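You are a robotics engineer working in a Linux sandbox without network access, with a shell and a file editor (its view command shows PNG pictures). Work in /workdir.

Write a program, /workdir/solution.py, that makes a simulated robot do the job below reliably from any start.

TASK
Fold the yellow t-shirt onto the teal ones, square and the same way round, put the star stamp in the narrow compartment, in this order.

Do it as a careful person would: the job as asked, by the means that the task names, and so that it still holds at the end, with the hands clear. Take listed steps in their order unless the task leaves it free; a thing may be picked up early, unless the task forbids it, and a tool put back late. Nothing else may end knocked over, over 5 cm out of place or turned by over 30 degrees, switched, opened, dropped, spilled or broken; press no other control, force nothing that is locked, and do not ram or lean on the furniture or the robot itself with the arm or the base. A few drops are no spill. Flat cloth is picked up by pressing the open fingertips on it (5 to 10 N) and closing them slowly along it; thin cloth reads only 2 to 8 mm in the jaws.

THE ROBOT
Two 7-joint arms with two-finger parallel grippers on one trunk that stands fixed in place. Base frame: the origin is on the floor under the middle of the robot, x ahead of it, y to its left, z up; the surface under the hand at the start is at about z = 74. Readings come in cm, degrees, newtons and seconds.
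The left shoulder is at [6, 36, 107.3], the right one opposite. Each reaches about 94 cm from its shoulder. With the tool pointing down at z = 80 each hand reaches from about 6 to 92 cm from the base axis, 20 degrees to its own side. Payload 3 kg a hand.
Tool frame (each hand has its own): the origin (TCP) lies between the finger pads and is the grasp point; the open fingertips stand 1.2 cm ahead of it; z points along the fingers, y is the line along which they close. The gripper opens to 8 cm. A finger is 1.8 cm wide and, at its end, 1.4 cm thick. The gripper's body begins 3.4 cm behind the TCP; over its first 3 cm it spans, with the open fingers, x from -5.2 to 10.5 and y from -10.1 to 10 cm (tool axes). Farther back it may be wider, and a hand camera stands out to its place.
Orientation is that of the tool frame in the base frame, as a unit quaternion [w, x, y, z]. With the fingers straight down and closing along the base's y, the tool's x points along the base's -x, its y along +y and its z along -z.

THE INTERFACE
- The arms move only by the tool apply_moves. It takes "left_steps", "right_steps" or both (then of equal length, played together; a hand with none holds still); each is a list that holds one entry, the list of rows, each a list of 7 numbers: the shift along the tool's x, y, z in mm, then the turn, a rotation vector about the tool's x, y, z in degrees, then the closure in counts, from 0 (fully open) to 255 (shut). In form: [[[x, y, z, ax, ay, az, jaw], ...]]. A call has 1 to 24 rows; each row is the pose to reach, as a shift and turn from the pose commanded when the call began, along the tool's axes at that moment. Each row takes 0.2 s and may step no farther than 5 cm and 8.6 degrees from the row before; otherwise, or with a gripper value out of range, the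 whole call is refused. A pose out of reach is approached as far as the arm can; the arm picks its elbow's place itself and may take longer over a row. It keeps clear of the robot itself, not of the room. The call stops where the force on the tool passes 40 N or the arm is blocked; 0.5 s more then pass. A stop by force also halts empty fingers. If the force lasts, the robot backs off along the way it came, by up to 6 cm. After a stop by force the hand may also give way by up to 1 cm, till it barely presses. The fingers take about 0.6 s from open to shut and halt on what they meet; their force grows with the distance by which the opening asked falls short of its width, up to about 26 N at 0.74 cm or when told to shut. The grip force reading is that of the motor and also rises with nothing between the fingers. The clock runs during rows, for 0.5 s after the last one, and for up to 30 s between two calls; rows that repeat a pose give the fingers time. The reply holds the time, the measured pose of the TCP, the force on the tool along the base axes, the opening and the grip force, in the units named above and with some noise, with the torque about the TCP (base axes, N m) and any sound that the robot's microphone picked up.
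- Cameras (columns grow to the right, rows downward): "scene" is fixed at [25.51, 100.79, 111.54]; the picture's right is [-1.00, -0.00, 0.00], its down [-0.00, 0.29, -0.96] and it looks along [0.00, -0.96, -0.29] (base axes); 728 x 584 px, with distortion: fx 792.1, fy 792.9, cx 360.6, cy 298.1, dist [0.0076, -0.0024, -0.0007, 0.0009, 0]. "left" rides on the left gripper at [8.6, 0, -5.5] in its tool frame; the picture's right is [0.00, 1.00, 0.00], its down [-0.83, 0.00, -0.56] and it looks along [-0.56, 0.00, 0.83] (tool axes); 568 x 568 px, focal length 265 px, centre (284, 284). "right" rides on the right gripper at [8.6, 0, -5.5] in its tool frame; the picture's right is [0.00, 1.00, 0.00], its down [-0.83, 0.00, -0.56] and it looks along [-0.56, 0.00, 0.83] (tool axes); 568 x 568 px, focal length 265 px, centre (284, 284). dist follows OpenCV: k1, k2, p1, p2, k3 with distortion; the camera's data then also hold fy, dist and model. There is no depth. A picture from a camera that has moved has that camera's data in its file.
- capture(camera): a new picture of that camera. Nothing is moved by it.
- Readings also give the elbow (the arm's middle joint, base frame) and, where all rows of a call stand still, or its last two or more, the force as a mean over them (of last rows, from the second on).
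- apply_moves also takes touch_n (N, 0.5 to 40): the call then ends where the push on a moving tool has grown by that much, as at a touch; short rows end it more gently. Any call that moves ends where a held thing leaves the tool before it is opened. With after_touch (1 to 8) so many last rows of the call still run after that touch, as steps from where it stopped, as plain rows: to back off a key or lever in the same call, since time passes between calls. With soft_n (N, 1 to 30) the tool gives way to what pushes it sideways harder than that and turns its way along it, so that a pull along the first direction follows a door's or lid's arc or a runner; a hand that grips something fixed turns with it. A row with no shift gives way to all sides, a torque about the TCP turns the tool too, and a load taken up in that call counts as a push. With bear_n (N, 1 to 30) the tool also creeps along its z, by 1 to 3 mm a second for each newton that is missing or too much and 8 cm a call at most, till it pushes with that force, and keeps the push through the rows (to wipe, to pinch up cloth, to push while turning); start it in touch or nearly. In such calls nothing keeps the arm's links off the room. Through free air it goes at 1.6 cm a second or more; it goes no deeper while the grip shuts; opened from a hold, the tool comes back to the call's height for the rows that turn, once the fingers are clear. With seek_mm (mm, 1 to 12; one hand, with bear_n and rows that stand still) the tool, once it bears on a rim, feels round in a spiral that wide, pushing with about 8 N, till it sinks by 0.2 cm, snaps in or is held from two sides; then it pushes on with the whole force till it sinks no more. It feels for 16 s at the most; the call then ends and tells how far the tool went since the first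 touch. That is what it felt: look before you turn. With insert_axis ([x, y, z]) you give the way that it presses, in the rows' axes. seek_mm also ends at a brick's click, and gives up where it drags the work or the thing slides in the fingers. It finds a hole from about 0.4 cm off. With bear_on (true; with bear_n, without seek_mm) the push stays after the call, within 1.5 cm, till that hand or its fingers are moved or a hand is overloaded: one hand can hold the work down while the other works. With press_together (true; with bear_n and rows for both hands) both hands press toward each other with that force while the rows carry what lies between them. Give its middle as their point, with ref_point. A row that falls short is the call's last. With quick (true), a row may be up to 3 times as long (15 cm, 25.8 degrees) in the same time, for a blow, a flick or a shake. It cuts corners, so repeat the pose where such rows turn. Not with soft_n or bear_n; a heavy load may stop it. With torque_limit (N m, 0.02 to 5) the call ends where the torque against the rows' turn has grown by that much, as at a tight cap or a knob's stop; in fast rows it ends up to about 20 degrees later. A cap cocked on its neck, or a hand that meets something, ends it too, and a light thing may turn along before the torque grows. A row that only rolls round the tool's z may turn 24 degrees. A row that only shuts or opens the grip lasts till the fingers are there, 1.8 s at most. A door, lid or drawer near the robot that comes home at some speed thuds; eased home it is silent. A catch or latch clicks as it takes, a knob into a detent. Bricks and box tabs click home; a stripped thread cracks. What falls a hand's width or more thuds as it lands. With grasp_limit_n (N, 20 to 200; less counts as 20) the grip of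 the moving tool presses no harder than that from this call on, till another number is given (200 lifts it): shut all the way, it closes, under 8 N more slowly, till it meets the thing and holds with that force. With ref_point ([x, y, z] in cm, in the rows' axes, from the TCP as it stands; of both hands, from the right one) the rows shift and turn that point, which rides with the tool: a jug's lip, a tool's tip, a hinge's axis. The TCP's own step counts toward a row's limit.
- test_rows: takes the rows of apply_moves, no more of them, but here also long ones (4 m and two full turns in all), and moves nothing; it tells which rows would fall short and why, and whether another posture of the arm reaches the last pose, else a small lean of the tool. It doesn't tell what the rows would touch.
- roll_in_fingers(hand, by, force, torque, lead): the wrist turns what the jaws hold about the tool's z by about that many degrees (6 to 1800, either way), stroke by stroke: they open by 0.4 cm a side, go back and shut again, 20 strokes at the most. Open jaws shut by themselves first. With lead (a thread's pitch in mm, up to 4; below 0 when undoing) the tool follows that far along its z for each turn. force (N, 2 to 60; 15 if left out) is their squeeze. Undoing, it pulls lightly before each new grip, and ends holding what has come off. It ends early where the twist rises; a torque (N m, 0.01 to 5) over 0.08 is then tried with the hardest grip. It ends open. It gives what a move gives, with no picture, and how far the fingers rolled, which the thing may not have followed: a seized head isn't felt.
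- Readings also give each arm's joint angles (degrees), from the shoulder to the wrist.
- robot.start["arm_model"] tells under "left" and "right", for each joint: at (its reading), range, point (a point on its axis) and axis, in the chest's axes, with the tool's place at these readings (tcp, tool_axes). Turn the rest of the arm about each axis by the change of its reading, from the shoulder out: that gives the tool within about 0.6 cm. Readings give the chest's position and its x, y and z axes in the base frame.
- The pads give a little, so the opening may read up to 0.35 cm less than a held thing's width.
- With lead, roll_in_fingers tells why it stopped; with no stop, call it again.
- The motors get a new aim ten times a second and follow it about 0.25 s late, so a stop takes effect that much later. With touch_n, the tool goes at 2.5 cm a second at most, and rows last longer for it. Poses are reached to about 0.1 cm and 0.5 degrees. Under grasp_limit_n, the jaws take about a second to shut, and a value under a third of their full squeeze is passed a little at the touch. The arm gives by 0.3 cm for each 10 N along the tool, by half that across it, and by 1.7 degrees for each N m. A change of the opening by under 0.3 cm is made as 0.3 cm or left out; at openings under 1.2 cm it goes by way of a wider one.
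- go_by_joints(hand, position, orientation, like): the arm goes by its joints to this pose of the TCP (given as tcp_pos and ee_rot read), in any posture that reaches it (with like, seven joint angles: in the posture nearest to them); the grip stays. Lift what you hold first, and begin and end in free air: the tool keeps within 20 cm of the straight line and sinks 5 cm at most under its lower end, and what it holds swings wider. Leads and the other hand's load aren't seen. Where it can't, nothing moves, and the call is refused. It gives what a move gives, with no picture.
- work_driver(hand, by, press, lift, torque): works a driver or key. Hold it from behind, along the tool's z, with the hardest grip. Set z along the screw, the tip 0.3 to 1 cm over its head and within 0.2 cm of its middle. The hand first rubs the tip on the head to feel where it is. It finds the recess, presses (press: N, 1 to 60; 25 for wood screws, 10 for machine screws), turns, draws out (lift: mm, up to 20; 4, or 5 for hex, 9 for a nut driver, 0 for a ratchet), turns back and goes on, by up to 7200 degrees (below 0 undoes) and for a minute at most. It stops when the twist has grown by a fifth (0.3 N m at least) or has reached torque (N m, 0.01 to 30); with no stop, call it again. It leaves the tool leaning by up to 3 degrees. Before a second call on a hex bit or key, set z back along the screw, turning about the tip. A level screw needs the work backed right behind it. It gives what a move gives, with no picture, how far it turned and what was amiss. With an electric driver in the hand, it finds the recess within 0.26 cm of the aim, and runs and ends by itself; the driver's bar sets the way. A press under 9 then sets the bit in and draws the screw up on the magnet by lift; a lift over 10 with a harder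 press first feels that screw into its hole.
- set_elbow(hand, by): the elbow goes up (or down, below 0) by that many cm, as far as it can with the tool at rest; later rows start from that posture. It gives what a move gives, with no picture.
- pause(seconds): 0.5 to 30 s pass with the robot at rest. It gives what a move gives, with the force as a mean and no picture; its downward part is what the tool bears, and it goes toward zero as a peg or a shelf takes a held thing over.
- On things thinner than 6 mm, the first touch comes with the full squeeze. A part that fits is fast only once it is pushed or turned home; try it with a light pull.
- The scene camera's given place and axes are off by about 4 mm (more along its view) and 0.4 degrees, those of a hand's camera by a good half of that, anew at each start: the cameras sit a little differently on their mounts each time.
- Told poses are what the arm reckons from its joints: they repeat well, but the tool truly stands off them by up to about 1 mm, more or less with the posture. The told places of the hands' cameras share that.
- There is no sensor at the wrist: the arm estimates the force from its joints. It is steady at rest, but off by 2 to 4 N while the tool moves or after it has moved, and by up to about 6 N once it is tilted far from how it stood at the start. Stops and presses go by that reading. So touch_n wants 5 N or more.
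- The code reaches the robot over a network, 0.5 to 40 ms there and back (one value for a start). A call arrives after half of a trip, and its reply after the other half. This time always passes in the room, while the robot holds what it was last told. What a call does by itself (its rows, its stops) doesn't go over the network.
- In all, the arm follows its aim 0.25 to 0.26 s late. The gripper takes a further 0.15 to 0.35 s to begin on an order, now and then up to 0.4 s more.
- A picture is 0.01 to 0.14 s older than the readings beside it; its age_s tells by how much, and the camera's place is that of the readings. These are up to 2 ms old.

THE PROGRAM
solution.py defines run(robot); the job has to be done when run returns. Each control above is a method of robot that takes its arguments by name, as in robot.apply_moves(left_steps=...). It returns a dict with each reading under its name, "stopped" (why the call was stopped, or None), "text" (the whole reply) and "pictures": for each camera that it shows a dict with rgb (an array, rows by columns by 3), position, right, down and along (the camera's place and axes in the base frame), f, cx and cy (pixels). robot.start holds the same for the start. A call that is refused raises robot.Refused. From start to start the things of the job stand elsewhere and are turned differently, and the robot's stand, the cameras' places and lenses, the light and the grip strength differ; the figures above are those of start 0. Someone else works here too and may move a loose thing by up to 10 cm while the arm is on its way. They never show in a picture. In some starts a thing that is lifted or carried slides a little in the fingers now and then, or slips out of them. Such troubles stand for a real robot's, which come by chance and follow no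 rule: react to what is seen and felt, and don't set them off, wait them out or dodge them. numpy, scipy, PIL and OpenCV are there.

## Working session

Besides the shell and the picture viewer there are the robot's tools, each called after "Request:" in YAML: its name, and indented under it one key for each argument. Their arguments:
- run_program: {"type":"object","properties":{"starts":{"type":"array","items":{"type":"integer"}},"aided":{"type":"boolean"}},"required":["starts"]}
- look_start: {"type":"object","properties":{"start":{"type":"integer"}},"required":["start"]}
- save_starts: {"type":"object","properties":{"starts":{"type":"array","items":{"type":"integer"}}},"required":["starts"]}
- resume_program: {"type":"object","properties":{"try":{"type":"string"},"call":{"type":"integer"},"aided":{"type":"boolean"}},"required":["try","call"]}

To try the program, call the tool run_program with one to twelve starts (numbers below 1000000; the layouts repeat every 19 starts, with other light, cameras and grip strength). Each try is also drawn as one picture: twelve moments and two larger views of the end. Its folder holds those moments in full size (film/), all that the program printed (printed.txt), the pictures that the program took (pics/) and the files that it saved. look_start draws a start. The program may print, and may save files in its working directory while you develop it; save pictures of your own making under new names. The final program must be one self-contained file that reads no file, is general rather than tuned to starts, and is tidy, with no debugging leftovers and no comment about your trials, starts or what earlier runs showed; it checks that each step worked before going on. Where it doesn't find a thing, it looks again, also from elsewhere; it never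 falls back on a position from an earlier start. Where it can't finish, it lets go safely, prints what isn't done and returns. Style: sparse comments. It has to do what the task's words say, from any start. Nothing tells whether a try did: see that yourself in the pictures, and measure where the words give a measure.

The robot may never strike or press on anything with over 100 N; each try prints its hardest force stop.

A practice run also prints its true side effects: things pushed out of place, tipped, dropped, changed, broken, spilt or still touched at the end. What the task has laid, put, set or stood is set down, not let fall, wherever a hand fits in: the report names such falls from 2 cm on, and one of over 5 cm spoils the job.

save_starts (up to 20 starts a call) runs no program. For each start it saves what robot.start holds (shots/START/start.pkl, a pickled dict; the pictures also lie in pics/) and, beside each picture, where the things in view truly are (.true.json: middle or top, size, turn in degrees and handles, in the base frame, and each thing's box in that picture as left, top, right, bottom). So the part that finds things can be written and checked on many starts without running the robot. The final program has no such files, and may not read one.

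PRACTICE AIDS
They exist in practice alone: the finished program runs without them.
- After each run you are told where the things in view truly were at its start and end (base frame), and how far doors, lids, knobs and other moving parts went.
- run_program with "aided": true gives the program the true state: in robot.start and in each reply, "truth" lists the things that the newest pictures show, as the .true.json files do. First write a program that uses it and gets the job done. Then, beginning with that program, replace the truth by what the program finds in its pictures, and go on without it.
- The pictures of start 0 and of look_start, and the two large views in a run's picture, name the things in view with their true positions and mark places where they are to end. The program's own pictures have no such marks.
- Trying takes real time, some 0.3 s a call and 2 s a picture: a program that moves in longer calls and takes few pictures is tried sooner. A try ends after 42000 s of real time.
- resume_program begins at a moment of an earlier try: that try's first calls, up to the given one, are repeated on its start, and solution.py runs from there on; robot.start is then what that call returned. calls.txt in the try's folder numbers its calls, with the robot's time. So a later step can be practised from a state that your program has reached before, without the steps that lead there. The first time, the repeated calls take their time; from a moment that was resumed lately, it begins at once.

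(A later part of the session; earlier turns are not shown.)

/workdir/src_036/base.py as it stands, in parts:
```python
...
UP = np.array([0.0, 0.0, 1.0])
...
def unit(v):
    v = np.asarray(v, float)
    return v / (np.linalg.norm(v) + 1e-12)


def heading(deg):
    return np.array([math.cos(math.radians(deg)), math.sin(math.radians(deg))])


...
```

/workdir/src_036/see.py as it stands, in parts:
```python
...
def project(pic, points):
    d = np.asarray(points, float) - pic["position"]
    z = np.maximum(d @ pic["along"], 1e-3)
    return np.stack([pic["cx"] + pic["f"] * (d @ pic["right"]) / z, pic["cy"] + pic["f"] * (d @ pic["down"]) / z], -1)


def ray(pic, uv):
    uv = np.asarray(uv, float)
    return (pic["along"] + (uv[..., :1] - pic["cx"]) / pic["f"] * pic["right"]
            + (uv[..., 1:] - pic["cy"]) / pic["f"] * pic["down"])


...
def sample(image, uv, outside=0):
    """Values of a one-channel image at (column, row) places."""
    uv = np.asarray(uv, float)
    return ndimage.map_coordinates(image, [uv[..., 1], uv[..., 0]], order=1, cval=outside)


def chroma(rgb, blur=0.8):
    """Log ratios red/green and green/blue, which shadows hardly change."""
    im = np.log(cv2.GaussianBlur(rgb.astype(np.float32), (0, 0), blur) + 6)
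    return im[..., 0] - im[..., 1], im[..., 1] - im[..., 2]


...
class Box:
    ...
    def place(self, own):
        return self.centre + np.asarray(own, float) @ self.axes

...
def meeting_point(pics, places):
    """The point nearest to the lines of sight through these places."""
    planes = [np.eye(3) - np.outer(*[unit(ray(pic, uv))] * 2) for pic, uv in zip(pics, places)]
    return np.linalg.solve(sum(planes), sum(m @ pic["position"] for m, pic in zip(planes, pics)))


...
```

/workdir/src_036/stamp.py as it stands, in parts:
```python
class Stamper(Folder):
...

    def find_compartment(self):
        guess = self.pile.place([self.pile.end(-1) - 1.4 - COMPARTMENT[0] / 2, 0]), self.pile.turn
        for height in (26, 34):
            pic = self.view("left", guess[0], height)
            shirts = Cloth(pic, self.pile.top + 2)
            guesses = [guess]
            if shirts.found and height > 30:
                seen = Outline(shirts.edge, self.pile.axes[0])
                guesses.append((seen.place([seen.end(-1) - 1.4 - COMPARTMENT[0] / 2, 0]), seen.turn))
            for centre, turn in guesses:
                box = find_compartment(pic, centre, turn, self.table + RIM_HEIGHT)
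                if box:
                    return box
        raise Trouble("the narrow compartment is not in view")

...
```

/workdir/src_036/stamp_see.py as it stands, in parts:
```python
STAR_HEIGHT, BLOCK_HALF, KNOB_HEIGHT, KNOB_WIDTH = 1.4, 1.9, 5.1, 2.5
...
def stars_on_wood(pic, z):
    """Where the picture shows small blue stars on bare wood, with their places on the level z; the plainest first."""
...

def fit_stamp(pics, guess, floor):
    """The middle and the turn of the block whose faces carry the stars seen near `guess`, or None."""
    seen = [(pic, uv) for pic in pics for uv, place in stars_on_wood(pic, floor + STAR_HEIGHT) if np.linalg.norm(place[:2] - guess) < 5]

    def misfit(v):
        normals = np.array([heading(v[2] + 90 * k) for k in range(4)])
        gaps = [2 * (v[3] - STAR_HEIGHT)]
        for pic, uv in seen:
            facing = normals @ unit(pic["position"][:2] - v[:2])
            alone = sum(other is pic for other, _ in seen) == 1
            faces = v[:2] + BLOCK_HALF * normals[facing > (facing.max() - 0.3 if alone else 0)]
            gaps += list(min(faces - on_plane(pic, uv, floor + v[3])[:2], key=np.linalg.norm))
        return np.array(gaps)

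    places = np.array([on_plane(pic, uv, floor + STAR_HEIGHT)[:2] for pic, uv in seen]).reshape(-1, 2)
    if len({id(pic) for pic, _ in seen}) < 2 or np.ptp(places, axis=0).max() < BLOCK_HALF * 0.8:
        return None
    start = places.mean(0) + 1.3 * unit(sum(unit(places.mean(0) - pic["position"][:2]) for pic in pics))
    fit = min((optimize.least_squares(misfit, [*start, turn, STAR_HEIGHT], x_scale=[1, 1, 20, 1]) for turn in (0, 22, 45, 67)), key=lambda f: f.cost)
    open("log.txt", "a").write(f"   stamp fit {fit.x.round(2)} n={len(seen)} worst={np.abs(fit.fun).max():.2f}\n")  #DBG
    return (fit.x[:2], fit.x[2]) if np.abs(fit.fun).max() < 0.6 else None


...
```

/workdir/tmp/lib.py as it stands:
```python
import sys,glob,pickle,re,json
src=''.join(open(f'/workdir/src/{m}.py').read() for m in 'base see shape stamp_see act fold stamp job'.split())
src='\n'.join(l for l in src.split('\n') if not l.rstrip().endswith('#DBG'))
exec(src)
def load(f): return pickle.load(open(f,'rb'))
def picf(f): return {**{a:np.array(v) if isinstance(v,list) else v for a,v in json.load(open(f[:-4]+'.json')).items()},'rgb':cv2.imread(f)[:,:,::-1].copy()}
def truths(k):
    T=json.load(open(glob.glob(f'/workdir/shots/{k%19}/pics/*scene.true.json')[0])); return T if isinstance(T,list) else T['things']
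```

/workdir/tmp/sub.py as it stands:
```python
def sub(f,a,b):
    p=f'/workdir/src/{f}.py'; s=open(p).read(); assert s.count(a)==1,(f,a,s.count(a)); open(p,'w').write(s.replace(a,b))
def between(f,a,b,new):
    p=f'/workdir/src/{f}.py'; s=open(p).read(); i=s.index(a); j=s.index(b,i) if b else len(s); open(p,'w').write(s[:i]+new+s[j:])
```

Request:
run_program:
  starts: [0,1,2,3,4,5,6,7,8,9,10,11]
  aided: true

```text
start 0: the program ran to its end; ended at 61 s after 40 calls; force stops 0; side effects: none; picture: runs/037_start0/film.png
truly, at the start (base frame, cm): yellow t-shirt middle [67.3, -50.1, 76.2], its own corners (two of the hem, then the upper outer ends) [[62.6, -53.0, 74.3], [67.7, -49.4, 74.2], [71.4, -55.8, 74.1], [61.4, -39.3, 74.2]], the middle of its top edge [71.4, -46.0, 74.2], 22% lying open; star stamp middle [35.4, 46.5, 77.1], turned -88.0 degrees; narrow compartment top [37.0, 21.1, 74.5], turned -90.0 degrees; folded teal t-shirt middle [52.9, 21.0, 77.6], turned -90.0 degrees; folded teal t-shirt middle [53.6, 21.0, 75.5], turned -91.0 degrees; shirt tray middle [49.9, 21.1, 74.8], turned -90.0 degrees
truly, at the end (base frame, cm): yellow t-shirt middle [67.3, -50.1, 76.2], its own corners (two of the hem, then the upper outer ends) [[62.6, -53.0, 74.3], [67.7, -49.4, 74.2], [71.4, -55.8, 74.1], [61.4, -39.3, 74.2]], the middle of its top edge [71.4, -46.0, 74.2], 22% lying open; star stamp middle [36.2, 37.8, 75.9], turned 87.0 degrees; narrow compartment top [37.0, 21.1, 74.5], turned -90.0 degrees; folded teal t-shirt middle [52.9, 21.0, 77.6], turned -90.0 degrees; shirt tray middle [49.9, 21.1, 74.8], turned -90.0 degrees; folded teal t-shirt middle [53.6, 21.0, 75.5], turned -91.0 degrees; towel middle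 [63.4, 69.0, 76.4], its own corners [[58.9, 81.5, 74.1], [68.9, 70.8, 74.1], [51.9, 60.8, 74.5], [66.0, 80.0, 76.7]], 16% lying open
0 (0, 11.6) 0 0 {'name': 'star stamp', 'centre': [36.2, 37.8, 75.9], 'size': [3.8, 3.8, 6.3], 'yaw': 87.0, 'tilt': 90, 'foot_top_z': [74.0, 77.8]}

start 1: the program ran to its end; ended at 57 s after 37 calls; force stops 0; side effects: none; picture: runs/037_start1/film.png
truly, at the start (base frame, cm): yellow t-shirt middle [71.3, -41.3, 76.2], its own corners (two of the hem, then the upper outer ends) [[67.0, -44.9, 74.3], [71.5, -40.6, 74.2], [76.1, -46.4, 74.1], [63.9, -31.4, 74.2]], the middle of its top edge [74.7, -36.7, 74.2], 22% lying open; star stamp middle [40.8, 49.8, 77.1], turned -118.0 degrees; narrow compartment top [39.7, 26.4, 74.5], turned -106.0 degrees; folded teal t-shirt middle [55.0, 21.9, 77.6], turned -105.0 degrees; folded teal t-shirt middle [55.6, 21.6, 75.5], turned -106.0 degrees; shirt tray middle [52.1, 22.9, 74.8], turned -106.0 degrees
truly, at the end (base frame, cm): yellow t-shirt middle [71.3, -41.3, 76.2], its own corners (two of the hem, then the upper outer ends) [[67.0, -44.9, 74.3], [71.5, -40.6, 74.2], [76.1, -46.4, 74.1], [63.9, -31.4, 74.2]], the middle of its top edge [74.7, -36.7, 74.2], 22% lying open; star stamp middle [45.6, 43.2, 75.9], turned 69.0 degrees; narrow compartment top [39.7, 26.4, 74.5], turned -106.0 degrees; folded teal t-shirt middle [55.0, 21.9, 77.6], turned -105.0 degrees; shirt tray middle [52.1, 22.9, 74.8], turned -106.0 degrees; folded teal t-shirt middle [55.6, 21.6, 75.5], turned -106.0 degrees; towel middle [63.3, 74.0, 76.4], its own corners [[58.9, 86.5, 74.1], [68.9, 75.8, 74.1], [51.9, 65.8, 74.5], [66.0, 85.0, 76.7]], 16% lying open
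1 (0, 12.8) 0 0 {'name': 'star stamp', 'centre': [45.6, 43.2, 75.9], 'size': [3.8, 3.8, 6.3], 'yaw': 69.0, 'tilt': 90, 'foot_top_z': [74.0, 77.8]}

start 2: the program ran to its end; ended at 63 s after 39 calls; force stops 0; side effects: none; picture: runs/037_start2/film.png
truly, at the start (base frame, cm): yellow t-shirt middle [59.5, -49.4, 76.2], its own corners (two of the hem, then the upper outer ends) [[55.3, -53.0, 74.3], [59.8, -48.8, 74.2], [64.4, -54.5, 74.1], [52.2, -39.6, 74.2]], the middle of its top edge [63.0, -44.8, 74.2], 22% lying open; star stamp middle [33.5, 40.4, 77.1], turned -100.0 degrees; narrow compartment top [35.5, 18.1, 74.5], turned -109.0 degrees; folded teal t-shirt middle [50.5, 12.6, 77.6], turned -109.0 degrees; folded teal t-shirt middle [51.0, 12.5, 75.5], turned -110.0 degrees; shirt tray middle [47.6, 13.8, 74.8], turned -109.0 degrees
truly, at the end (base frame, cm): yellow t-shirt middle [59.5, -49.4, 76.2], its own corners (two of the hem, then the upper outer ends) [[55.3, -53.0, 74.3], [59.8, -48.8, 74.2], [64.4, -54.5, 74.1], [52.2, -39.6, 74.2]], the middle of its top edge [63.0, -44.8, 74.2], 22% lying open; star stamp middle [37.7, 47.2, 77.1], turned -102.0 degrees; towel middle [58.4, 64.0, 76.4], its own corners [[53.9, 76.5, 74.1], [64.0, 65.8, 74.1], [46.9, 55.8, 74.5], [61.0, 74.9, 76.7]], 16% lying open; shirt tray middle [47.6, 13.8, 74.8], turned -109.0 degrees; folded teal t-shirt middle [50.5, 12.6, 77.6], turned -109.0 degrees; folded teal t-shirt middle [51.0, 12.5, 75.5], turned -110.0 degrees
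2 (0, 10.0) 0 0 {'name': 'star stamp', 'centre': [37.7, 47.2, 77.1], 'size': [3.8, 3.8, 6.3], 'yaw': -102.0, 'tilt': 0, 'foot_top_z': [74.0, 80.3]}

start 3: the program ran to its end; ended at 61 s after 40 calls; force stops 0; side effects: none; picture: runs/037_start3/film.png
truly, at the start (base frame, cm): yellow t-shirt middle [63.2, -49.6, 76.2], its own corners (two of the hem, then the upper outer ends) [[58.2, -52.0, 74.3], [63.6, -49.0, 74.2], [66.6, -55.7, 74.1], [58.6, -38.2, 74.2]], the middle of its top edge [67.7, -46.0, 74.2], 22% lying open; star stamp middle [32.0, 45.9, 77.1], turned -84.0 degrees; narrow compartment top [31.7, 24.3, 74.5], turned -91.0 degrees; folded teal t-shirt middle [47.6, 23.9, 77.6], turned -90.0 degrees; folded teal t-shirt middle [48.3, 23.9, 75.5], turned -91.0 degrees; shirt tray middle [44.5, 24.1, 74.8], turned -91.0 degrees
truly, at the end (base frame, cm): yellow t-shirt middle [63.2, -49.6, 76.2], its own corners (two of the hem, then the upper outer ends) [[58.2, -52.0, 74.3], [63.6, -49.0, 74.2], [66.6, -55.7, 74.1], [58.6, -38.2, 74.2]], the middle of its top edge [67.7, -46.0, 74.2], 22% lying open; star stamp middle [32.2, 28.7, 76.6], turned -102.0 degrees; narrow compartment top [31.7, 24.3, 74.5], turned -91.0 degrees; folded teal t-shirt middle [49.0, 23.7, 77.6], turned -91.0 degrees; shirt tray middle [44.6, 24.1, 74.8], turned -91.0 degrees; folded teal t-shirt middle [49.5, 23.7, 75.5], turned -92.0 degrees
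3 (3, 4) 0 0 {'name': 'star stamp', 'centre': [32.2, 28.7, 76.6], 'size': [3.8, 3.8, 6.3], 'yaw': -102.0, 'tilt': 111, 'foot_top_z': [73.6, 79.6]}

start 4: the program ran to its end; ended at 71 s after 42 calls; force stops 0; side effects: star stamp was let fall 4 cm into its place; picture: runs/037_start4/film.png
truly, at the start (base frame, cm): yellow t-shirt middle [74.8, -48.6, 76.2], its own corners (two of the hem, then the upper outer ends) [[70.8, -52.4, 74.3], [75.0, -47.9, 74.2], [79.9, -53.4, 74.1], [67.0, -39.1, 74.1]], the middle of its top edge [78.0, -43.8, 74.2], 22% lying open; star stamp middle [42.0, 45.1, 77.1], turned -115.0 degrees; narrow compartment top [44.1, 15.2, 74.5], turned -72.0 degrees; folded teal t-shirt middle [59.3, 19.9, 77.6], turned -72.0 degrees; folded teal t-shirt middle [60.0, 20.4, 75.5], turned -73.0 degrees; shirt tray middle [56.4, 19.1, 74.8], turned -72.0 degrees
truly, at the end (base frame, cm): yellow t-shirt middle [74.8, -48.6, 76.2], its own corners (two of the hem, then the upper outer ends) [[70.8, -52.4, 74.3], [75.0, -47.9, 74.2], [79.9, -53.4, 74.1], [67.0, -39.1, 74.1]], the middle of its top edge [78.0, -43.8, 74.2], 22% lying open; star stamp middle [43.1, 17.7, 76.4], turned -66.0 degrees; narrow compartment top [44.1, 15.2, 74.5], turned -72.0 degrees; folded teal t-shirt middle [59.3, 19.9, 77.6], turned -72.0 degrees; shirt tray middle [56.4, 19.1, 74.8], turned -72.0 degrees; folded teal t-shirt middle [60.0, 20.4, 75.5], turned -73.0 degrees
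4 (0, 3) 50 0 {'name': 'star stamp', 'centre': [43.1, 17.7, 76.4], 'size': [3.8, 3.8, 6.3], 'yaw': -66.0, 'tilt': 90, 'foot_top_z': [74.5, 78.3]}

start 5: the program ran to its end; ended at 62 s after 40 calls; force stops 0; side effects: none; picture: runs/037_start5/film.png
truly, at the start (base frame, cm): yellow t-shirt middle [59.7, -41.5, 76.2], its own corners (two of the hem, then the upper outer ends) [[54.3, -42.7, 74.3], [60.2, -41.0, 74.2], [61.6, -48.3, 74.1], [57.8, -29.4, 74.2]], the middle of its top edge [64.9, -39.0, 74.2], 22% lying open; star stamp middle [34.2, 44.0, 77.1], turned -90.0 degrees; narrow compartment top [34.5, 18.4, 74.5], turned -72.0 degrees; folded teal t-shirt middle [49.7, 23.2, 77.6], turned -71.0 degrees; folded teal t-shirt middle [50.4, 23.7, 75.5], turned -72.0 degrees; shirt tray middle [46.7, 22.4, 74.8], turned -72.0 degrees
truly, at the end (base frame, cm): yellow t-shirt middle [59.7, -41.5, 76.2], its own corners (two of the hem, then the upper outer ends) [[54.3, -42.7, 74.3], [60.2, -41.0, 74.2], [61.6, -48.3, 74.1], [57.8, -29.4, 74.2]], the middle of its top edge [64.9, -39.0, 74.2], 22% lying open; star stamp middle [30.6, 40.9, 77.1], turned -54.0 degrees; narrow compartment top [34.5, 18.4, 74.5], turned -72.0 degrees; folded teal t-shirt middle [49.7, 23.2, 77.6], turned -71.0 degrees; folded teal t-shirt middle [50.4, 23.7, 75.5], turned -72.0 degrees; shirt tray middle [46.7, 22.4, 74.8], turned -72.0 degrees; towel middle [58.4, 69.0, 76.4], its own corners [[53.9, 81.5, 74.1], [63.9, 70.8, 74.1], [46.9, 60.8, 74.5], [61.0, 80.0, 76.7]], 16% lying open
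5 (2, 19) 55 30 {'name': 'star stamp', 'centre': [30.6, 40.9, 77.1], 'size': [3.8, 3.8, 6.3], 'yaw': -54.0, 'tilt': 0, 'foot_top_z': [74.0, 80.3]}

start 6: the program ran to its end; ended at 64 s after 41 calls; force stops 0; side effects: star stamp was let fall 4 cm into its place; picture: runs/037_start6/film.png
truly, at the start (base frame, cm): yellow t-shirt middle [76.5, -55.8, 76.2], its own corners (two of the hem, then the upper outer ends) [[71.6, -58.4, 74.3], [76.8, -55.2, 74.2], [80.1, -61.8, 74.1], [71.4, -44.6, 74.2]], the middle of its top edge [80.8, -52.0, 74.2], 22% lying open; star stamp middle [43.2, 34.9, 77.1], turned -103.0 degrees; narrow compartment top [42.9, 12.6, 74.5], turned -87.0 degrees; folded teal t-shirt middle [58.8, 13.4, 77.6], turned -86.0 degrees; shirt tray middle [55.7, 13.4, 74.8], turned -87.0 degrees; folded teal t-shirt middle [59.7, 13.8, 75.5], turned -87.0 degrees
truly, at the end (base frame, cm): yellow t-shirt middle [76.5, -55.8, 76.2], its own corners (two of the hem, then the upper outer ends) [[71.6, -58.4, 74.3], [76.8, -55.2, 74.2], [80.1, -61.8, 74.1], [71.4, -44.6, 74.2]], the middle of its top edge [80.8, -52.0, 74.2], 22% lying open; star stamp middle [51.0, 36.7, 75.9], turned 43.0 degrees; narrow compartment top [42.9, 12.6, 74.5], turned -87.0 degrees; folded teal t-shirt middle [58.8, 13.4, 77.6], turned -86.0 degrees; folded teal t-shirt middle [59.7, 13.8, 75.5], turned -87.0 degrees; shirt tray middle [55.7, 13.4, 74.8], turned -87.0 degrees; towel middle [68.4, 59.0, 76.4], its own corners [[63.9, 71.5, 74.1], [73.9, 60.8, 74.1], [56.9, 50.8, 74.5], [71.0, 70.0, 76.7]], 16% lying open
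6 (2, 19) 55 -60 {'name': 'star stamp', 'centre': [51.0, 36.7, 75.9], 'size': [3.8, 3.8, 6.3], 'yaw': 43.0, 'tilt': 90, 'foot_top_z': [74.0, 77.8]}

start 7: the program ran to its end; ended at 64 s after 40 calls; force stops 0; side effects: none; picture: runs/037_start7/film.png
truly, at the start (base frame, cm): yellow t-shirt middle [61.3, -54.9, 76.2], its own corners (two of the hem, then the upper outer ends) [[56.4, -57.5, 74.3], [61.7, -54.3, 74.2], [64.9, -60.9, 74.1], [56.4, -43.6, 74.2]], the middle of its top edge [65.7, -51.1, 74.2], 22% lying open; star stamp middle [36.7, 34.8, 77.1], turned -88.0 degrees; narrow compartment top [35.9, 18.7, 74.5], turned -91.0 degrees; folded teal t-shirt middle [51.9, 18.1, 77.6], turned -91.0 degrees; folded teal t-shirt middle [52.5, 18.1, 75.5], turned -92.0 degrees; shirt tray middle [48.8, 18.4, 74.8], turned -91.0 degrees
truly, at the end (base frame, cm): yellow t-shirt middle [61.3, -54.9, 76.2], its own corners (two of the hem, then the upper outer ends) [[56.4, -57.5, 74.3], [61.7, -54.3, 74.2], [64.9, -60.9, 74.1], [56.4, -43.6, 74.2]], the middle of its top edge [65.7, -51.1, 74.2], 22% lying open; star stamp middle [36.2, 44.6, 77.1], turned -88.0 degrees; narrow compartment top [35.9, 18.7, 74.5], turned -91.0 degrees; towel middle [63.4, 59.0, 76.4], its own corners [[58.9, 71.5, 74.1], [68.9, 60.8, 74.1], [51.9, 50.8, 74.5], [66.0, 70.0, 76.7]], 16% lying open; folded teal t-shirt middle [51.9, 18.1, 77.6], turned -91.0 degrees; shirt tray middle [48.8, 18.4, 74.8], turned -91.0 degrees; folded teal t-shirt middle [52.5, 18.1, 75.5], turned -92.0 degrees
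7 (0, 12) 35 -70 {'name': 'star stamp', 'centre': [36.2, 44.6, 77.1], 'size': [3.8, 3.8, 6.3], 'yaw': -88.0, 'tilt': 0, 'foot_top_z': [74.0, 80.3]}

start 8: the program ran to its end; ended at 69 s after 40 calls; force stops 0; side effects: star stamp was let fall 3 cm into its place; picture: runs/037_start8/film.png
truly, at the start (base frame, cm): yellow t-shirt middle [73.7, -53.7, 76.2], its own corners (two of the hem, then the upper outer ends) [[68.2, -54.4, 74.3], [74.2, -53.3, 74.2], [74.9, -60.6, 74.1], [73.0, -41.4, 74.2]], the middle of its top edge [79.1, -51.7, 74.2], 22% lying open; star stamp middle [37.1, 40.2, 77.1], turned -66.0 degrees; narrow compartment top [39.1, 17.7, 74.5], turned -97.0 degrees; folded teal t-shirt middle [54.9, 15.6, 77.6], turned -97.0 degrees; folded teal t-shirt middle [55.6, 15.1, 75.5], turned -98.0 degrees; shirt tray middle [51.9, 16.1, 74.8], turned -97.0 degrees
truly, at the end (base frame, cm): yellow t-shirt middle [73.7, -53.7, 76.2], its own corners (two of the hem, then the upper outer ends) [[68.2, -54.4, 74.3], [74.2, -53.3, 74.2], [74.9, -60.6, 74.1], [73.0, -41.4, 74.2]], the middle of its top edge [79.1, -51.7, 74.2], 22% lying open; star stamp middle [40.0, 22.7, 76.4], turned -175.0 degrees; narrow compartment top [39.1, 17.7, 74.5], turned -97.0 degrees; folded teal t-shirt middle [54.9, 15.6, 77.6], turned -97.0 degrees; shirt tray middle [51.9, 16.1, 74.8], turned -97.0 degrees; folded teal t-shirt middle [55.6, 15.1, 75.5], turned -98.0 degrees
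8 (0.5, 6) 50 -70 {'name': 'star stamp', 'centre': [40.0, 22.7, 76.4], 'size': [3.8, 3.8, 6.3], 'yaw': -175.0, 'tilt': 90, 'foot_top_z': [74.5, 78.3]}

start 9: the program ran to its end; ended at 66 s after 39 calls; force stops 0; side effects: none; picture: runs/037_start9/film.png
truly, at the start (base frame, cm): yellow t-shirt middle [70.1, -44.8, 76.2], its own corners (two of the hem, then the upper outer ends) [[64.7, -46.2, 74.3], [70.6, -44.3, 74.2], [72.2, -51.5, 74.1], [67.9, -32.7, 74.2]], the middle of its top edge [75.2, -42.2, 74.2], 22% lying open; star stamp middle [49.4, 49.5, 77.1], turned -113.0 degrees; narrow compartment top [46.5, 31.1, 74.5], turned -95.0 degrees; folded teal t-shirt middle [62.3, 29.6, 77.6], turned -94.0 degrees; folded teal t-shirt middle [63.0, 29.3, 75.5], turned -95.0 degrees; shirt tray middle [59.3, 30.0, 74.8], turned -95.0 degrees
truly, at the end (base frame, cm): yellow t-shirt middle [70.1, -44.8, 76.2], its own corners (two of the hem, then the upper outer ends) [[64.7, -46.2, 74.3], [70.6, -44.3, 74.2], [72.2, -51.5, 74.1], [67.9, -32.7, 74.2]], the middle of its top edge [75.2, -42.2, 74.2], 22% lying open; star stamp middle [57.0, 50.6, 77.1], turned -114.0 degrees; folded teal t-shirt middle [62.3, 29.6, 77.6], turned -94.0 degrees; folded teal t-shirt middle [63.0, 29.3, 75.5], turned -95.0 degrees; shirt tray middle [59.3, 30.0, 74.8], turned -95.0 degrees; towel middle [73.4, 74.0, 76.4], its own corners [[68.9, 86.5, 74.1], [79.0, 75.8, 74.1], [61.9, 65.8, 74.5], [76.0, 84.9, 76.7]], 16% lying open
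9 (1, 13) 45 60 {'name': 'star stamp', 'centre': [57.0, 50.6, 77.1], 'size': [3.8, 3.8, 6.3], 'yaw': -114.0, 'tilt': 0, 'foot_top_z': [74.0, 80.3]}

start 10: the program ran to its end; ended at 72 s after 40 calls; force stops 0; side effects: tee stamp on the floor; tee stamp was dropped, not set down; picture: runs/037_start10/film.png
truly, at the start (base frame, cm): yellow t-shirt middle [71.7, -38.8, 76.2], its own corners (two of the hem, then the upper outer ends) [[66.7, -41.3, 74.3], [72.1, -38.2, 74.2], [75.2, -44.9, 74.1], [66.9, -27.5, 74.2]], the middle of its top edge [76.2, -35.2, 74.2], 22% lying open; star stamp middle [46.4, 48.9, 77.1], turned -97.0 degrees; narrow compartment top [47.4, 30.1, 74.5], turned -94.0 degrees; folded teal t-shirt middle [63.2, 28.7, 77.6], turned -94.0 degrees; folded teal t-shirt middle [63.9, 28.4, 75.5], turned -95.0 degrees; shirt tray middle [60.2, 29.1, 74.8], turned -94.0 degrees
truly, at the end (base frame, cm): yellow t-shirt middle [71.7, -38.8, 76.2], its own corners (two of the hem, then the upper outer ends) [[66.7, -41.3, 74.3], [72.1, -38.2, 74.2], [75.2, -44.9, 74.1], [66.9, -27.5, 74.2]], the middle of its top edge [76.2, -35.2, 74.2], 22% lying open; star stamp middle [17.3, 24.4, 3.1], turned -6.0 degrees; narrow compartment top [47.4, 30.1, 74.5], turned -94.0 degrees; shirt tray middle [60.2, 29.1, 74.8], turned -94.0 degrees; folded teal t-shirt middle [63.2, 28.7, 77.6], turned -94.0 degrees; folded teal t-shirt middle [63.9, 28.4, 75.5], turned -95.0 degrees
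10 (2, 20) 55 -110 {'name': 'star stamp', 'centre': [17.3, 24.4, 3.1], 'size': [3.8, 3.8, 6.3], 'yaw': -6.0, 'tilt': 0, 'foot_top_z': [0.0, 6.3]}
T the left arm fell short

start 11: the program ran to its end; ended at 64 s after 40 calls; force stops 0; side effects: none; picture: runs/037_start11/film.png
truly, at the start (base frame, cm): yellow t-shirt middle [61.3, -60.6, 76.2], its own corners (two of the hem, then the upper outer ends) [[55.7, -61.2, 74.3], [61.8, -60.2, 74.2], [62.4, -67.5, 74.1], [60.7, -48.3, 74.2]], the middle of its top edge [66.7, -58.7, 74.2], 22% lying open; star stamp middle [36.2, 35.3, 77.1], turned -61.0 degrees; narrow compartment top [32.9, 16.9, 74.5], turned -98.0 degrees; folded teal t-shirt middle [48.6, 14.5, 77.6], turned -97.0 degrees; folded teal t-shirt middle [49.3, 13.9, 75.5], turned -99.0 degrees; shirt tray middle [45.6, 15.1, 74.8], turned -98.0 degrees
truly, at the end (base frame, cm): yellow t-shirt middle [61.3, -60.6, 76.2], its own corners (two of the hem, then the upper outer ends) [[55.7, -61.2, 74.3], [61.8, -60.2, 74.2], [62.4, -67.5, 74.1], [60.7, -48.3, 74.2]], the middle of its top edge [66.7, -58.7, 74.2], 22% lying open; star stamp middle [34.4, 26.1, 78.3], turned -72.0 degrees; narrow compartment top [32.9, 16.9, 74.5], turned -98.0 degrees; folded teal t-shirt middle [48.6, 14.5, 77.6], turned -97.0 degrees; shirt tray middle [45.6, 15.1, 74.8], turned -98.0 degrees; folded teal t-shirt middle [49.3, 13.9, 75.5], turned -99.0 degrees; towel middle [58.4, 59.0, 76.4], its own corners [[53.9, 71.5, 74.1], [63.9, 60.8, 74.1], [46.9, 50.8, 74.5], [61.0, 70.0, 76.7]], 16% lying open
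11 (0, 9) 30 20 {'name': 'star stamp', 'centre': [34.4, 26.1, 78.3], 'size': [3.8, 3.8, 6.3], 'yaw': -72.0, 'tilt': 23, 'foot_top_z': [74.4, 82.2]}
```

```bash
cd /workdir; cat > tmp/k1.py <<'E'
exec(open('/workdir/tmp/lib.py').read())
rows=[]
for s in (0,1,3,4,6,8,11):
    pics,t,comp,pile=load(f'runs/037_start{s}/tipped.pkl')
    row=[]
    for pic in pics[1:]:
        uv=project(pic,t['centre'])
        im=pic['rgb'][:,:,::-1].copy()
        im=cv2.resize(cv2.getRectSubPix(im,(110,110),(float(uv[0]),float(uv[1]))),None,fx=2,fy=2,interpolation=cv2.INTER_CUBIC)
        for u,p in stars_on_wood(pic,76):
            q=(u-uv+54.5)*2+0.5
            cv2.circle(im,tuple(q.round().astype(int).tolist()),22,(0,255,0),1)
        row.append(im)
    while len(row)<7: row.append(row[-1]*0)
    rows.append(np.hstack(row))
cv2.imwrite('tmp/t.png',np.vstack(rows))
E
python3 tmp/k1.py
```

```text
(no output)
```

View /workdir/tmp/t.png

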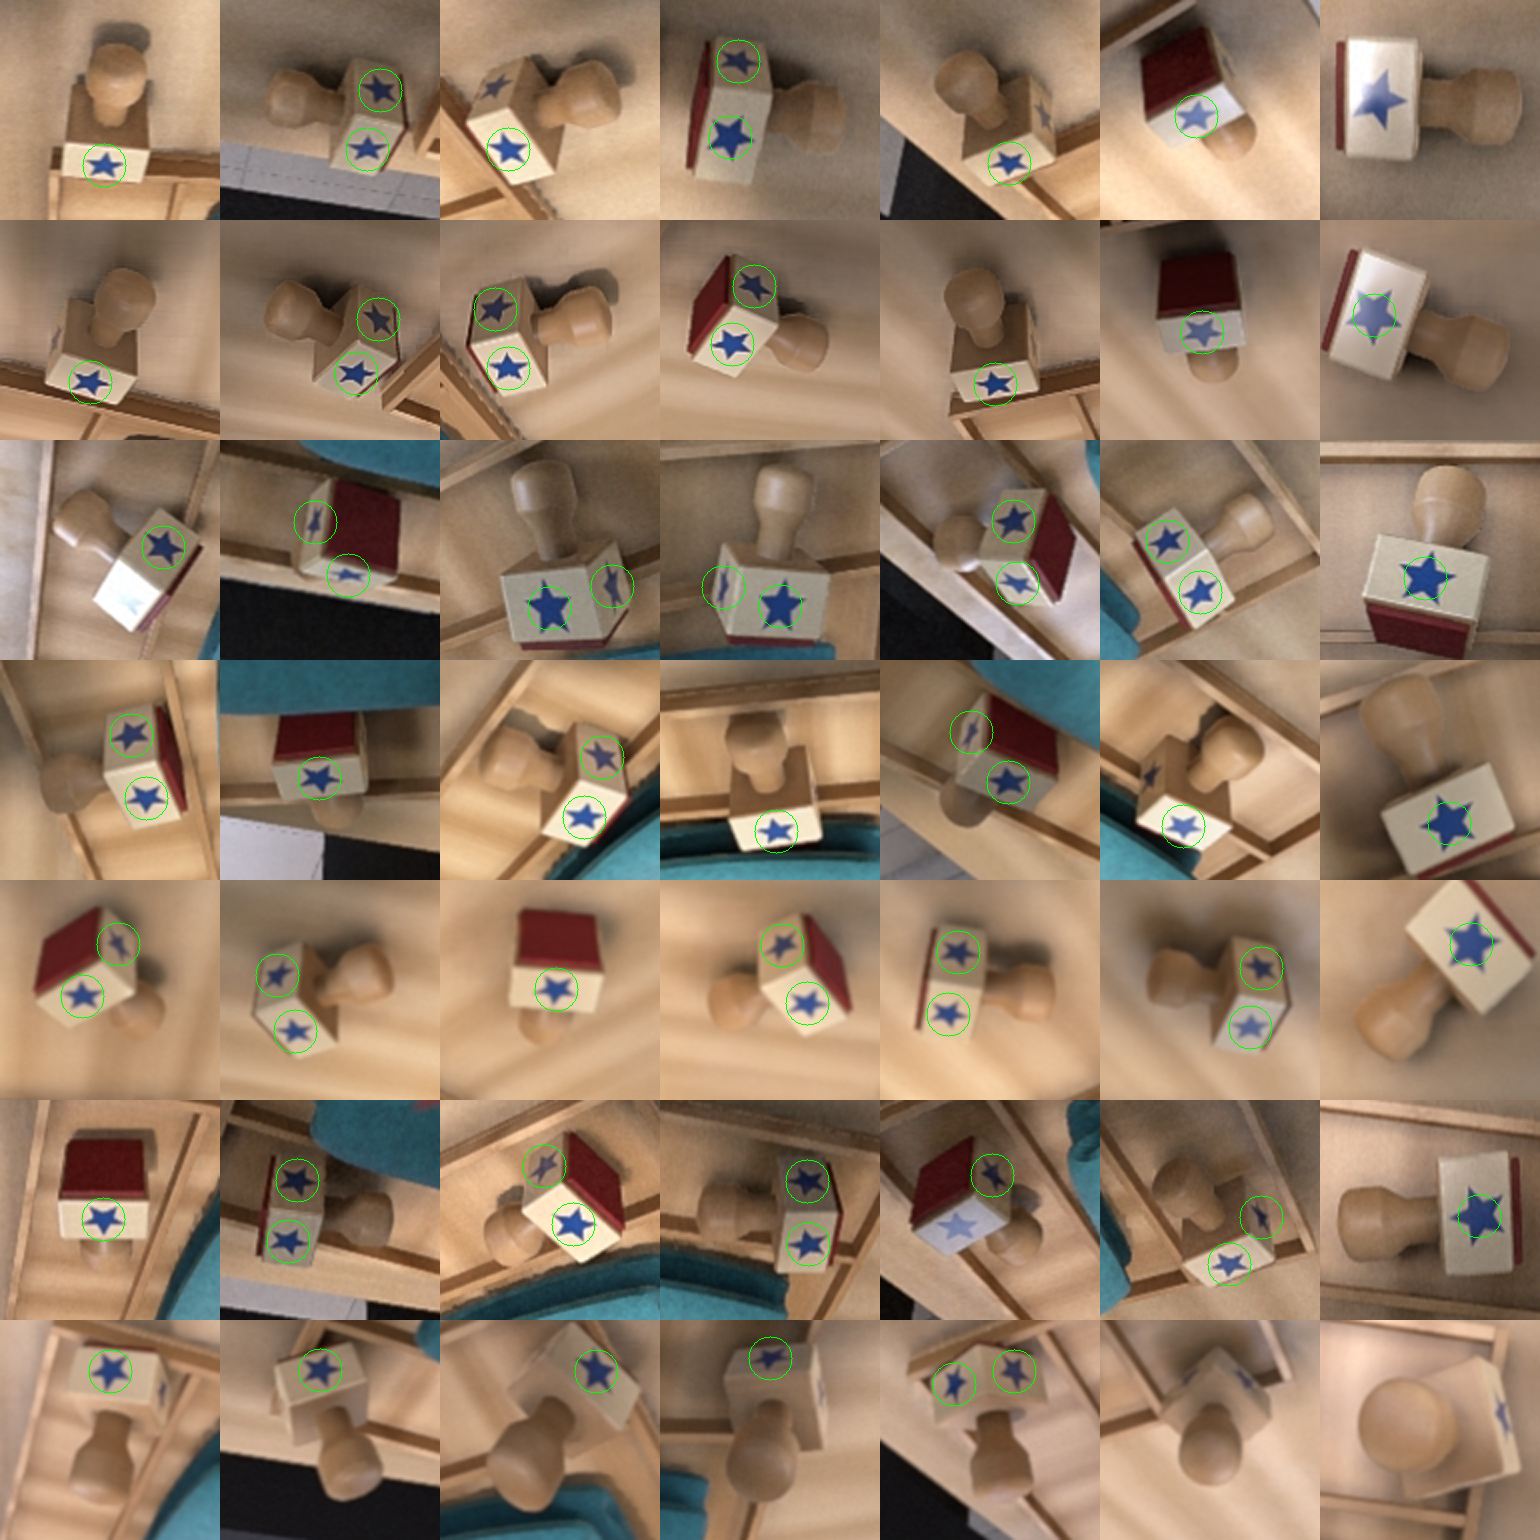

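```bash
cd /workdir; python3 - <<'E'
exec(open('tmp/sub.py').read())
sub('stamp_see','''def fit_stamp(pics, guess, floor):
    """The middle and the turn of the block whose faces carry the stars seen near `guess`, or None."""
    seen = [(pic, uv) for pic in pics for uv, place in stars_on_wood(pic, floor + STAR_HEIGHT) if np.linalg.norm(place[:2] - guess) < 5]
''','''def stars_near(pics, guess, z, within):
    return [(pic, uv) for pic in pics for uv, place in stars_on_wood(pic, z) if np.linalg.norm(place[:2] - guess) < within]


def fit_stamp(pics, guess, floor):
    """The middle and the turn of the standing block whose faces carry the stars seen near `guess`, or None."""
    seen = stars_near(pics, guess, floor + STAR_HEIGHT, 5)
''')
sub('stamp_see','''def find_compartment(''','''def fit_tipped_stamp(pics, guess, floor):
    """The middle of the pad and the axes of a stamp that lies anyhow, or None. One point of each star aims at the knob."""
    seen = stars_near(pics, guess, floor + 2.5, 7)
    if len(seen) < 4:
        return None
    cool = {id(pic): -sum(chroma(pic["rgb"], 0.6)) for pic in pics}
    spokes = 0.62 * np.array([heading(36 * k) for k in range(10)])

    def misfit(v):
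        axes = Rot.from_rotvec(v[3:]).as_matrix().T
        normals, gaps = np.r_[axes[:2], -axes[:2]], []
        for pic, uv in seen:
            sight, faces = unit(ray(pic, uv)), v[:3] + BLOCK_HALF * normals - pic["position"]
            k = np.argmin(np.linalg.norm(np.cross(faces, sight), axis=1) + 9 * (normals @ sight > 0))
            star = pic["position"] + sight * (faces[k] @ sight)
            ring = sample(cool[id(pic)], project(pic, star + spokes @ [axes[2], np.cross(axes[2], normals[k])]))
            gaps.append([*np.cross(faces[k], sight), 0.4 * (1 - (ring[::2].mean() - ring[1::2].mean()) / (np.ptp(ring) + 0.1))])
        return np.ravel(gaps)

    start = meeting_point(*zip(*seen)) - UP
    fit = min((optimize.least_squares(misfit, [*start, *turn], loss="soft_l1", f_scale=0.3, diff_step=1e-3, max_nfev=15)
               for turn in Rot.create_group("I").as_rotvec() + 0.1), key=lambda f: f.cost)
    gaps, axes = fit.fun.reshape(-1, 4), Rot.from_rotvec(fit.x[3:]).as_matrix()
    open("log.txt", "a").write(f"   tipped fit {fit.x[:3].round(2)} axis {axes[:, 2].round(2)} n={len(seen)} gaps {np.linalg.norm(gaps[:, :3], axis=1).round(2)} shape {gaps[:, 3].round(2)}\\n")  #DBG
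    good = np.median(np.linalg.norm(gaps[:, :3], axis=1)) < 0.4 and np.median(gaps[:, 3]) < 0.27
    return (fit.x[:3] - STAR_HEIGHT * axes[:, 2], axes) if good else None


def find_compartment(''')
E
cat > tmp/k2.py <<'E'
import time,os
src=''.join(open(f'/workdir/src/{m}.py').read() for m in 'base see shape stamp_see'.split()); exec(src)
import pickle,glob,json
def picf(f): return {**{a:np.array(v) if isinstance(v,list) else v for a,v in json.load(open(f[:-4]+'.json')).items()},'rgb':cv2.imread(f)[:,:,::-1].copy()}
os.chdir('/workdir/tmp')
for s in (0,1,3,4,6,8,11,5,2):
    pics,t,comp,pile=pickle.load(open(f'/workdir/runs/037_start{s}/tipped.pkl','rb'))
    for sel in ((1,2,3),(1,2,3,4)):
        open('log.txt','w'); t0=time.time()
        r=fit_tipped_stamp([pics[i] for i in sel],np.array(t['centre'][:2])+[1,-1],74)
        up=fit_stamp([pics[i] for i in sel],np.array(t['centre'][:2])+[1,-1],74)
        L=open('log.txt').read().strip().split('\n')
        print(s,len(sel),t['tilt'],'err',None if r is None else ((r[0]+3.15*r[1][:,2]-t['centre']).round(2),round(math.degrees(math.acos(r[1][2,2])))),'UPRIGHT' if up else '',f'{time.time()-t0:.0f}s',L[0][L[0].find('gaps'):])
E
python3 tmp/k2.py
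```

```text
0 3 90 err (array([-0.  , -0.16, -0.2 ]), 93)  2s gaps [0.04 0.05 0.01 0.03] shape [0.17 0.18 0.2  0.16]
0 4 90 err (array([ 0.08, -0.06, -0.11]), 91)  3s gaps [0.05 0.07 0.01 0.03 0.06 0.01] shape [0.18 0.18 0.21 0.16 0.06 0.22]
1 3 90 err (array([-0.24,  0.07, -0.14]), 90)  3s gaps [0.01 0.15 0.07 0.14 0.09] shape [0.15 0.17 0.27 0.14 0.2 ]
1 4 90 err (array([-0.19,  0.04, -0.1 ]), 89)  4s gaps [0.07 0.21 0.07 0.11 0.01 0.16 0.13] shape [0.15 0.18 0.28 0.14 0.21 0.1  0.21]
3 3 111 err (array([ 0.11, -0.07, -0.47]), 111)  3s gaps [0.11 0.19 0.23 0.23 0.23] shape [0.13 0.26 0.3  0.08 0.26]
3 4 111 err None  4s gaps [0.13 0.4  0.34 0.11 0.16 0.23 0.28] shape [0.14 0.27 0.3  0.07 0.27 0.09 0.3 ]
4 3 90 err (array([-0.05, -0.03,  0.14]), 90)  3s gaps [0.04 0.03 0.13 0.04 0.03] shape [0.17 0.18 0.17 0.15 0.23]
4 4 90 err (array([-0.02, -0.06,  0.13]), 90)  3s gaps [0.04 0.02 0.15 0.03 0.01 0.11] shape [0.17 0.18 0.17 0.15 0.23 0.17]
6 3 90 err (array([-0.09,  0.04, -0.18]), 90)  3s gaps [0.02 0.05 0.05 0.03 0.02] shape [0.2  0.32 0.24 0.26 0.21]
6 4 90 err (array([-0.06,  0.05, -0.17]), 90)  4s gaps [0.02 0.05 0.05 0.03 0.02 0.02 0.01] shape [0.2  0.32 0.24 0.27 0.21 0.2  0.28]
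8 3 90 err (array([ 0.06, -0.11,  0.16]), 89)  3s gaps [0.05 0.11 0.03 0.1  0.04] shape [0.18 0.17 0.17 0.13 0.33]
8 4 90 err (array([ 0.04, -0.13,  0.14]), 90)  4s gaps [0.09 0.15 0.06 0.08 0.01 0.15 0.09] shape [0.19 0.17 0.18 0.13 0.33 0.17 0.16]
11 3 23 err None  0s 
11 4 23 err (array([-0.1 , -0.03, -0.29]), 23)  2s gaps [0.11 0.07 0.14 0.05] shape [0.14 0.16 0.17 0.27]
5 3 0 err None UPRIGHT 0s 6
5 4 0 err None UPRIGHT 2s gaps [0.27 0.27 0.09 0.23] shape [0.31 0.4  0.27 0.38]
2 3 0 err (array([-0.09,  0.03, -0.47]), 1) UPRIGHT 2s gaps [0.05 0.09 0.29 0.1  0.2 ] shape [0.15 0.24 0.35 0.25 0.33]
2 4 0 err (array([-0.05, -0.  , -0.47]), 1) UPRIGHT 3s gaps [0.03 0.11 0.31 0.1  0.19 0.09] shape [0.16 0.25 0.35 0.25 0.33 0.22]
```

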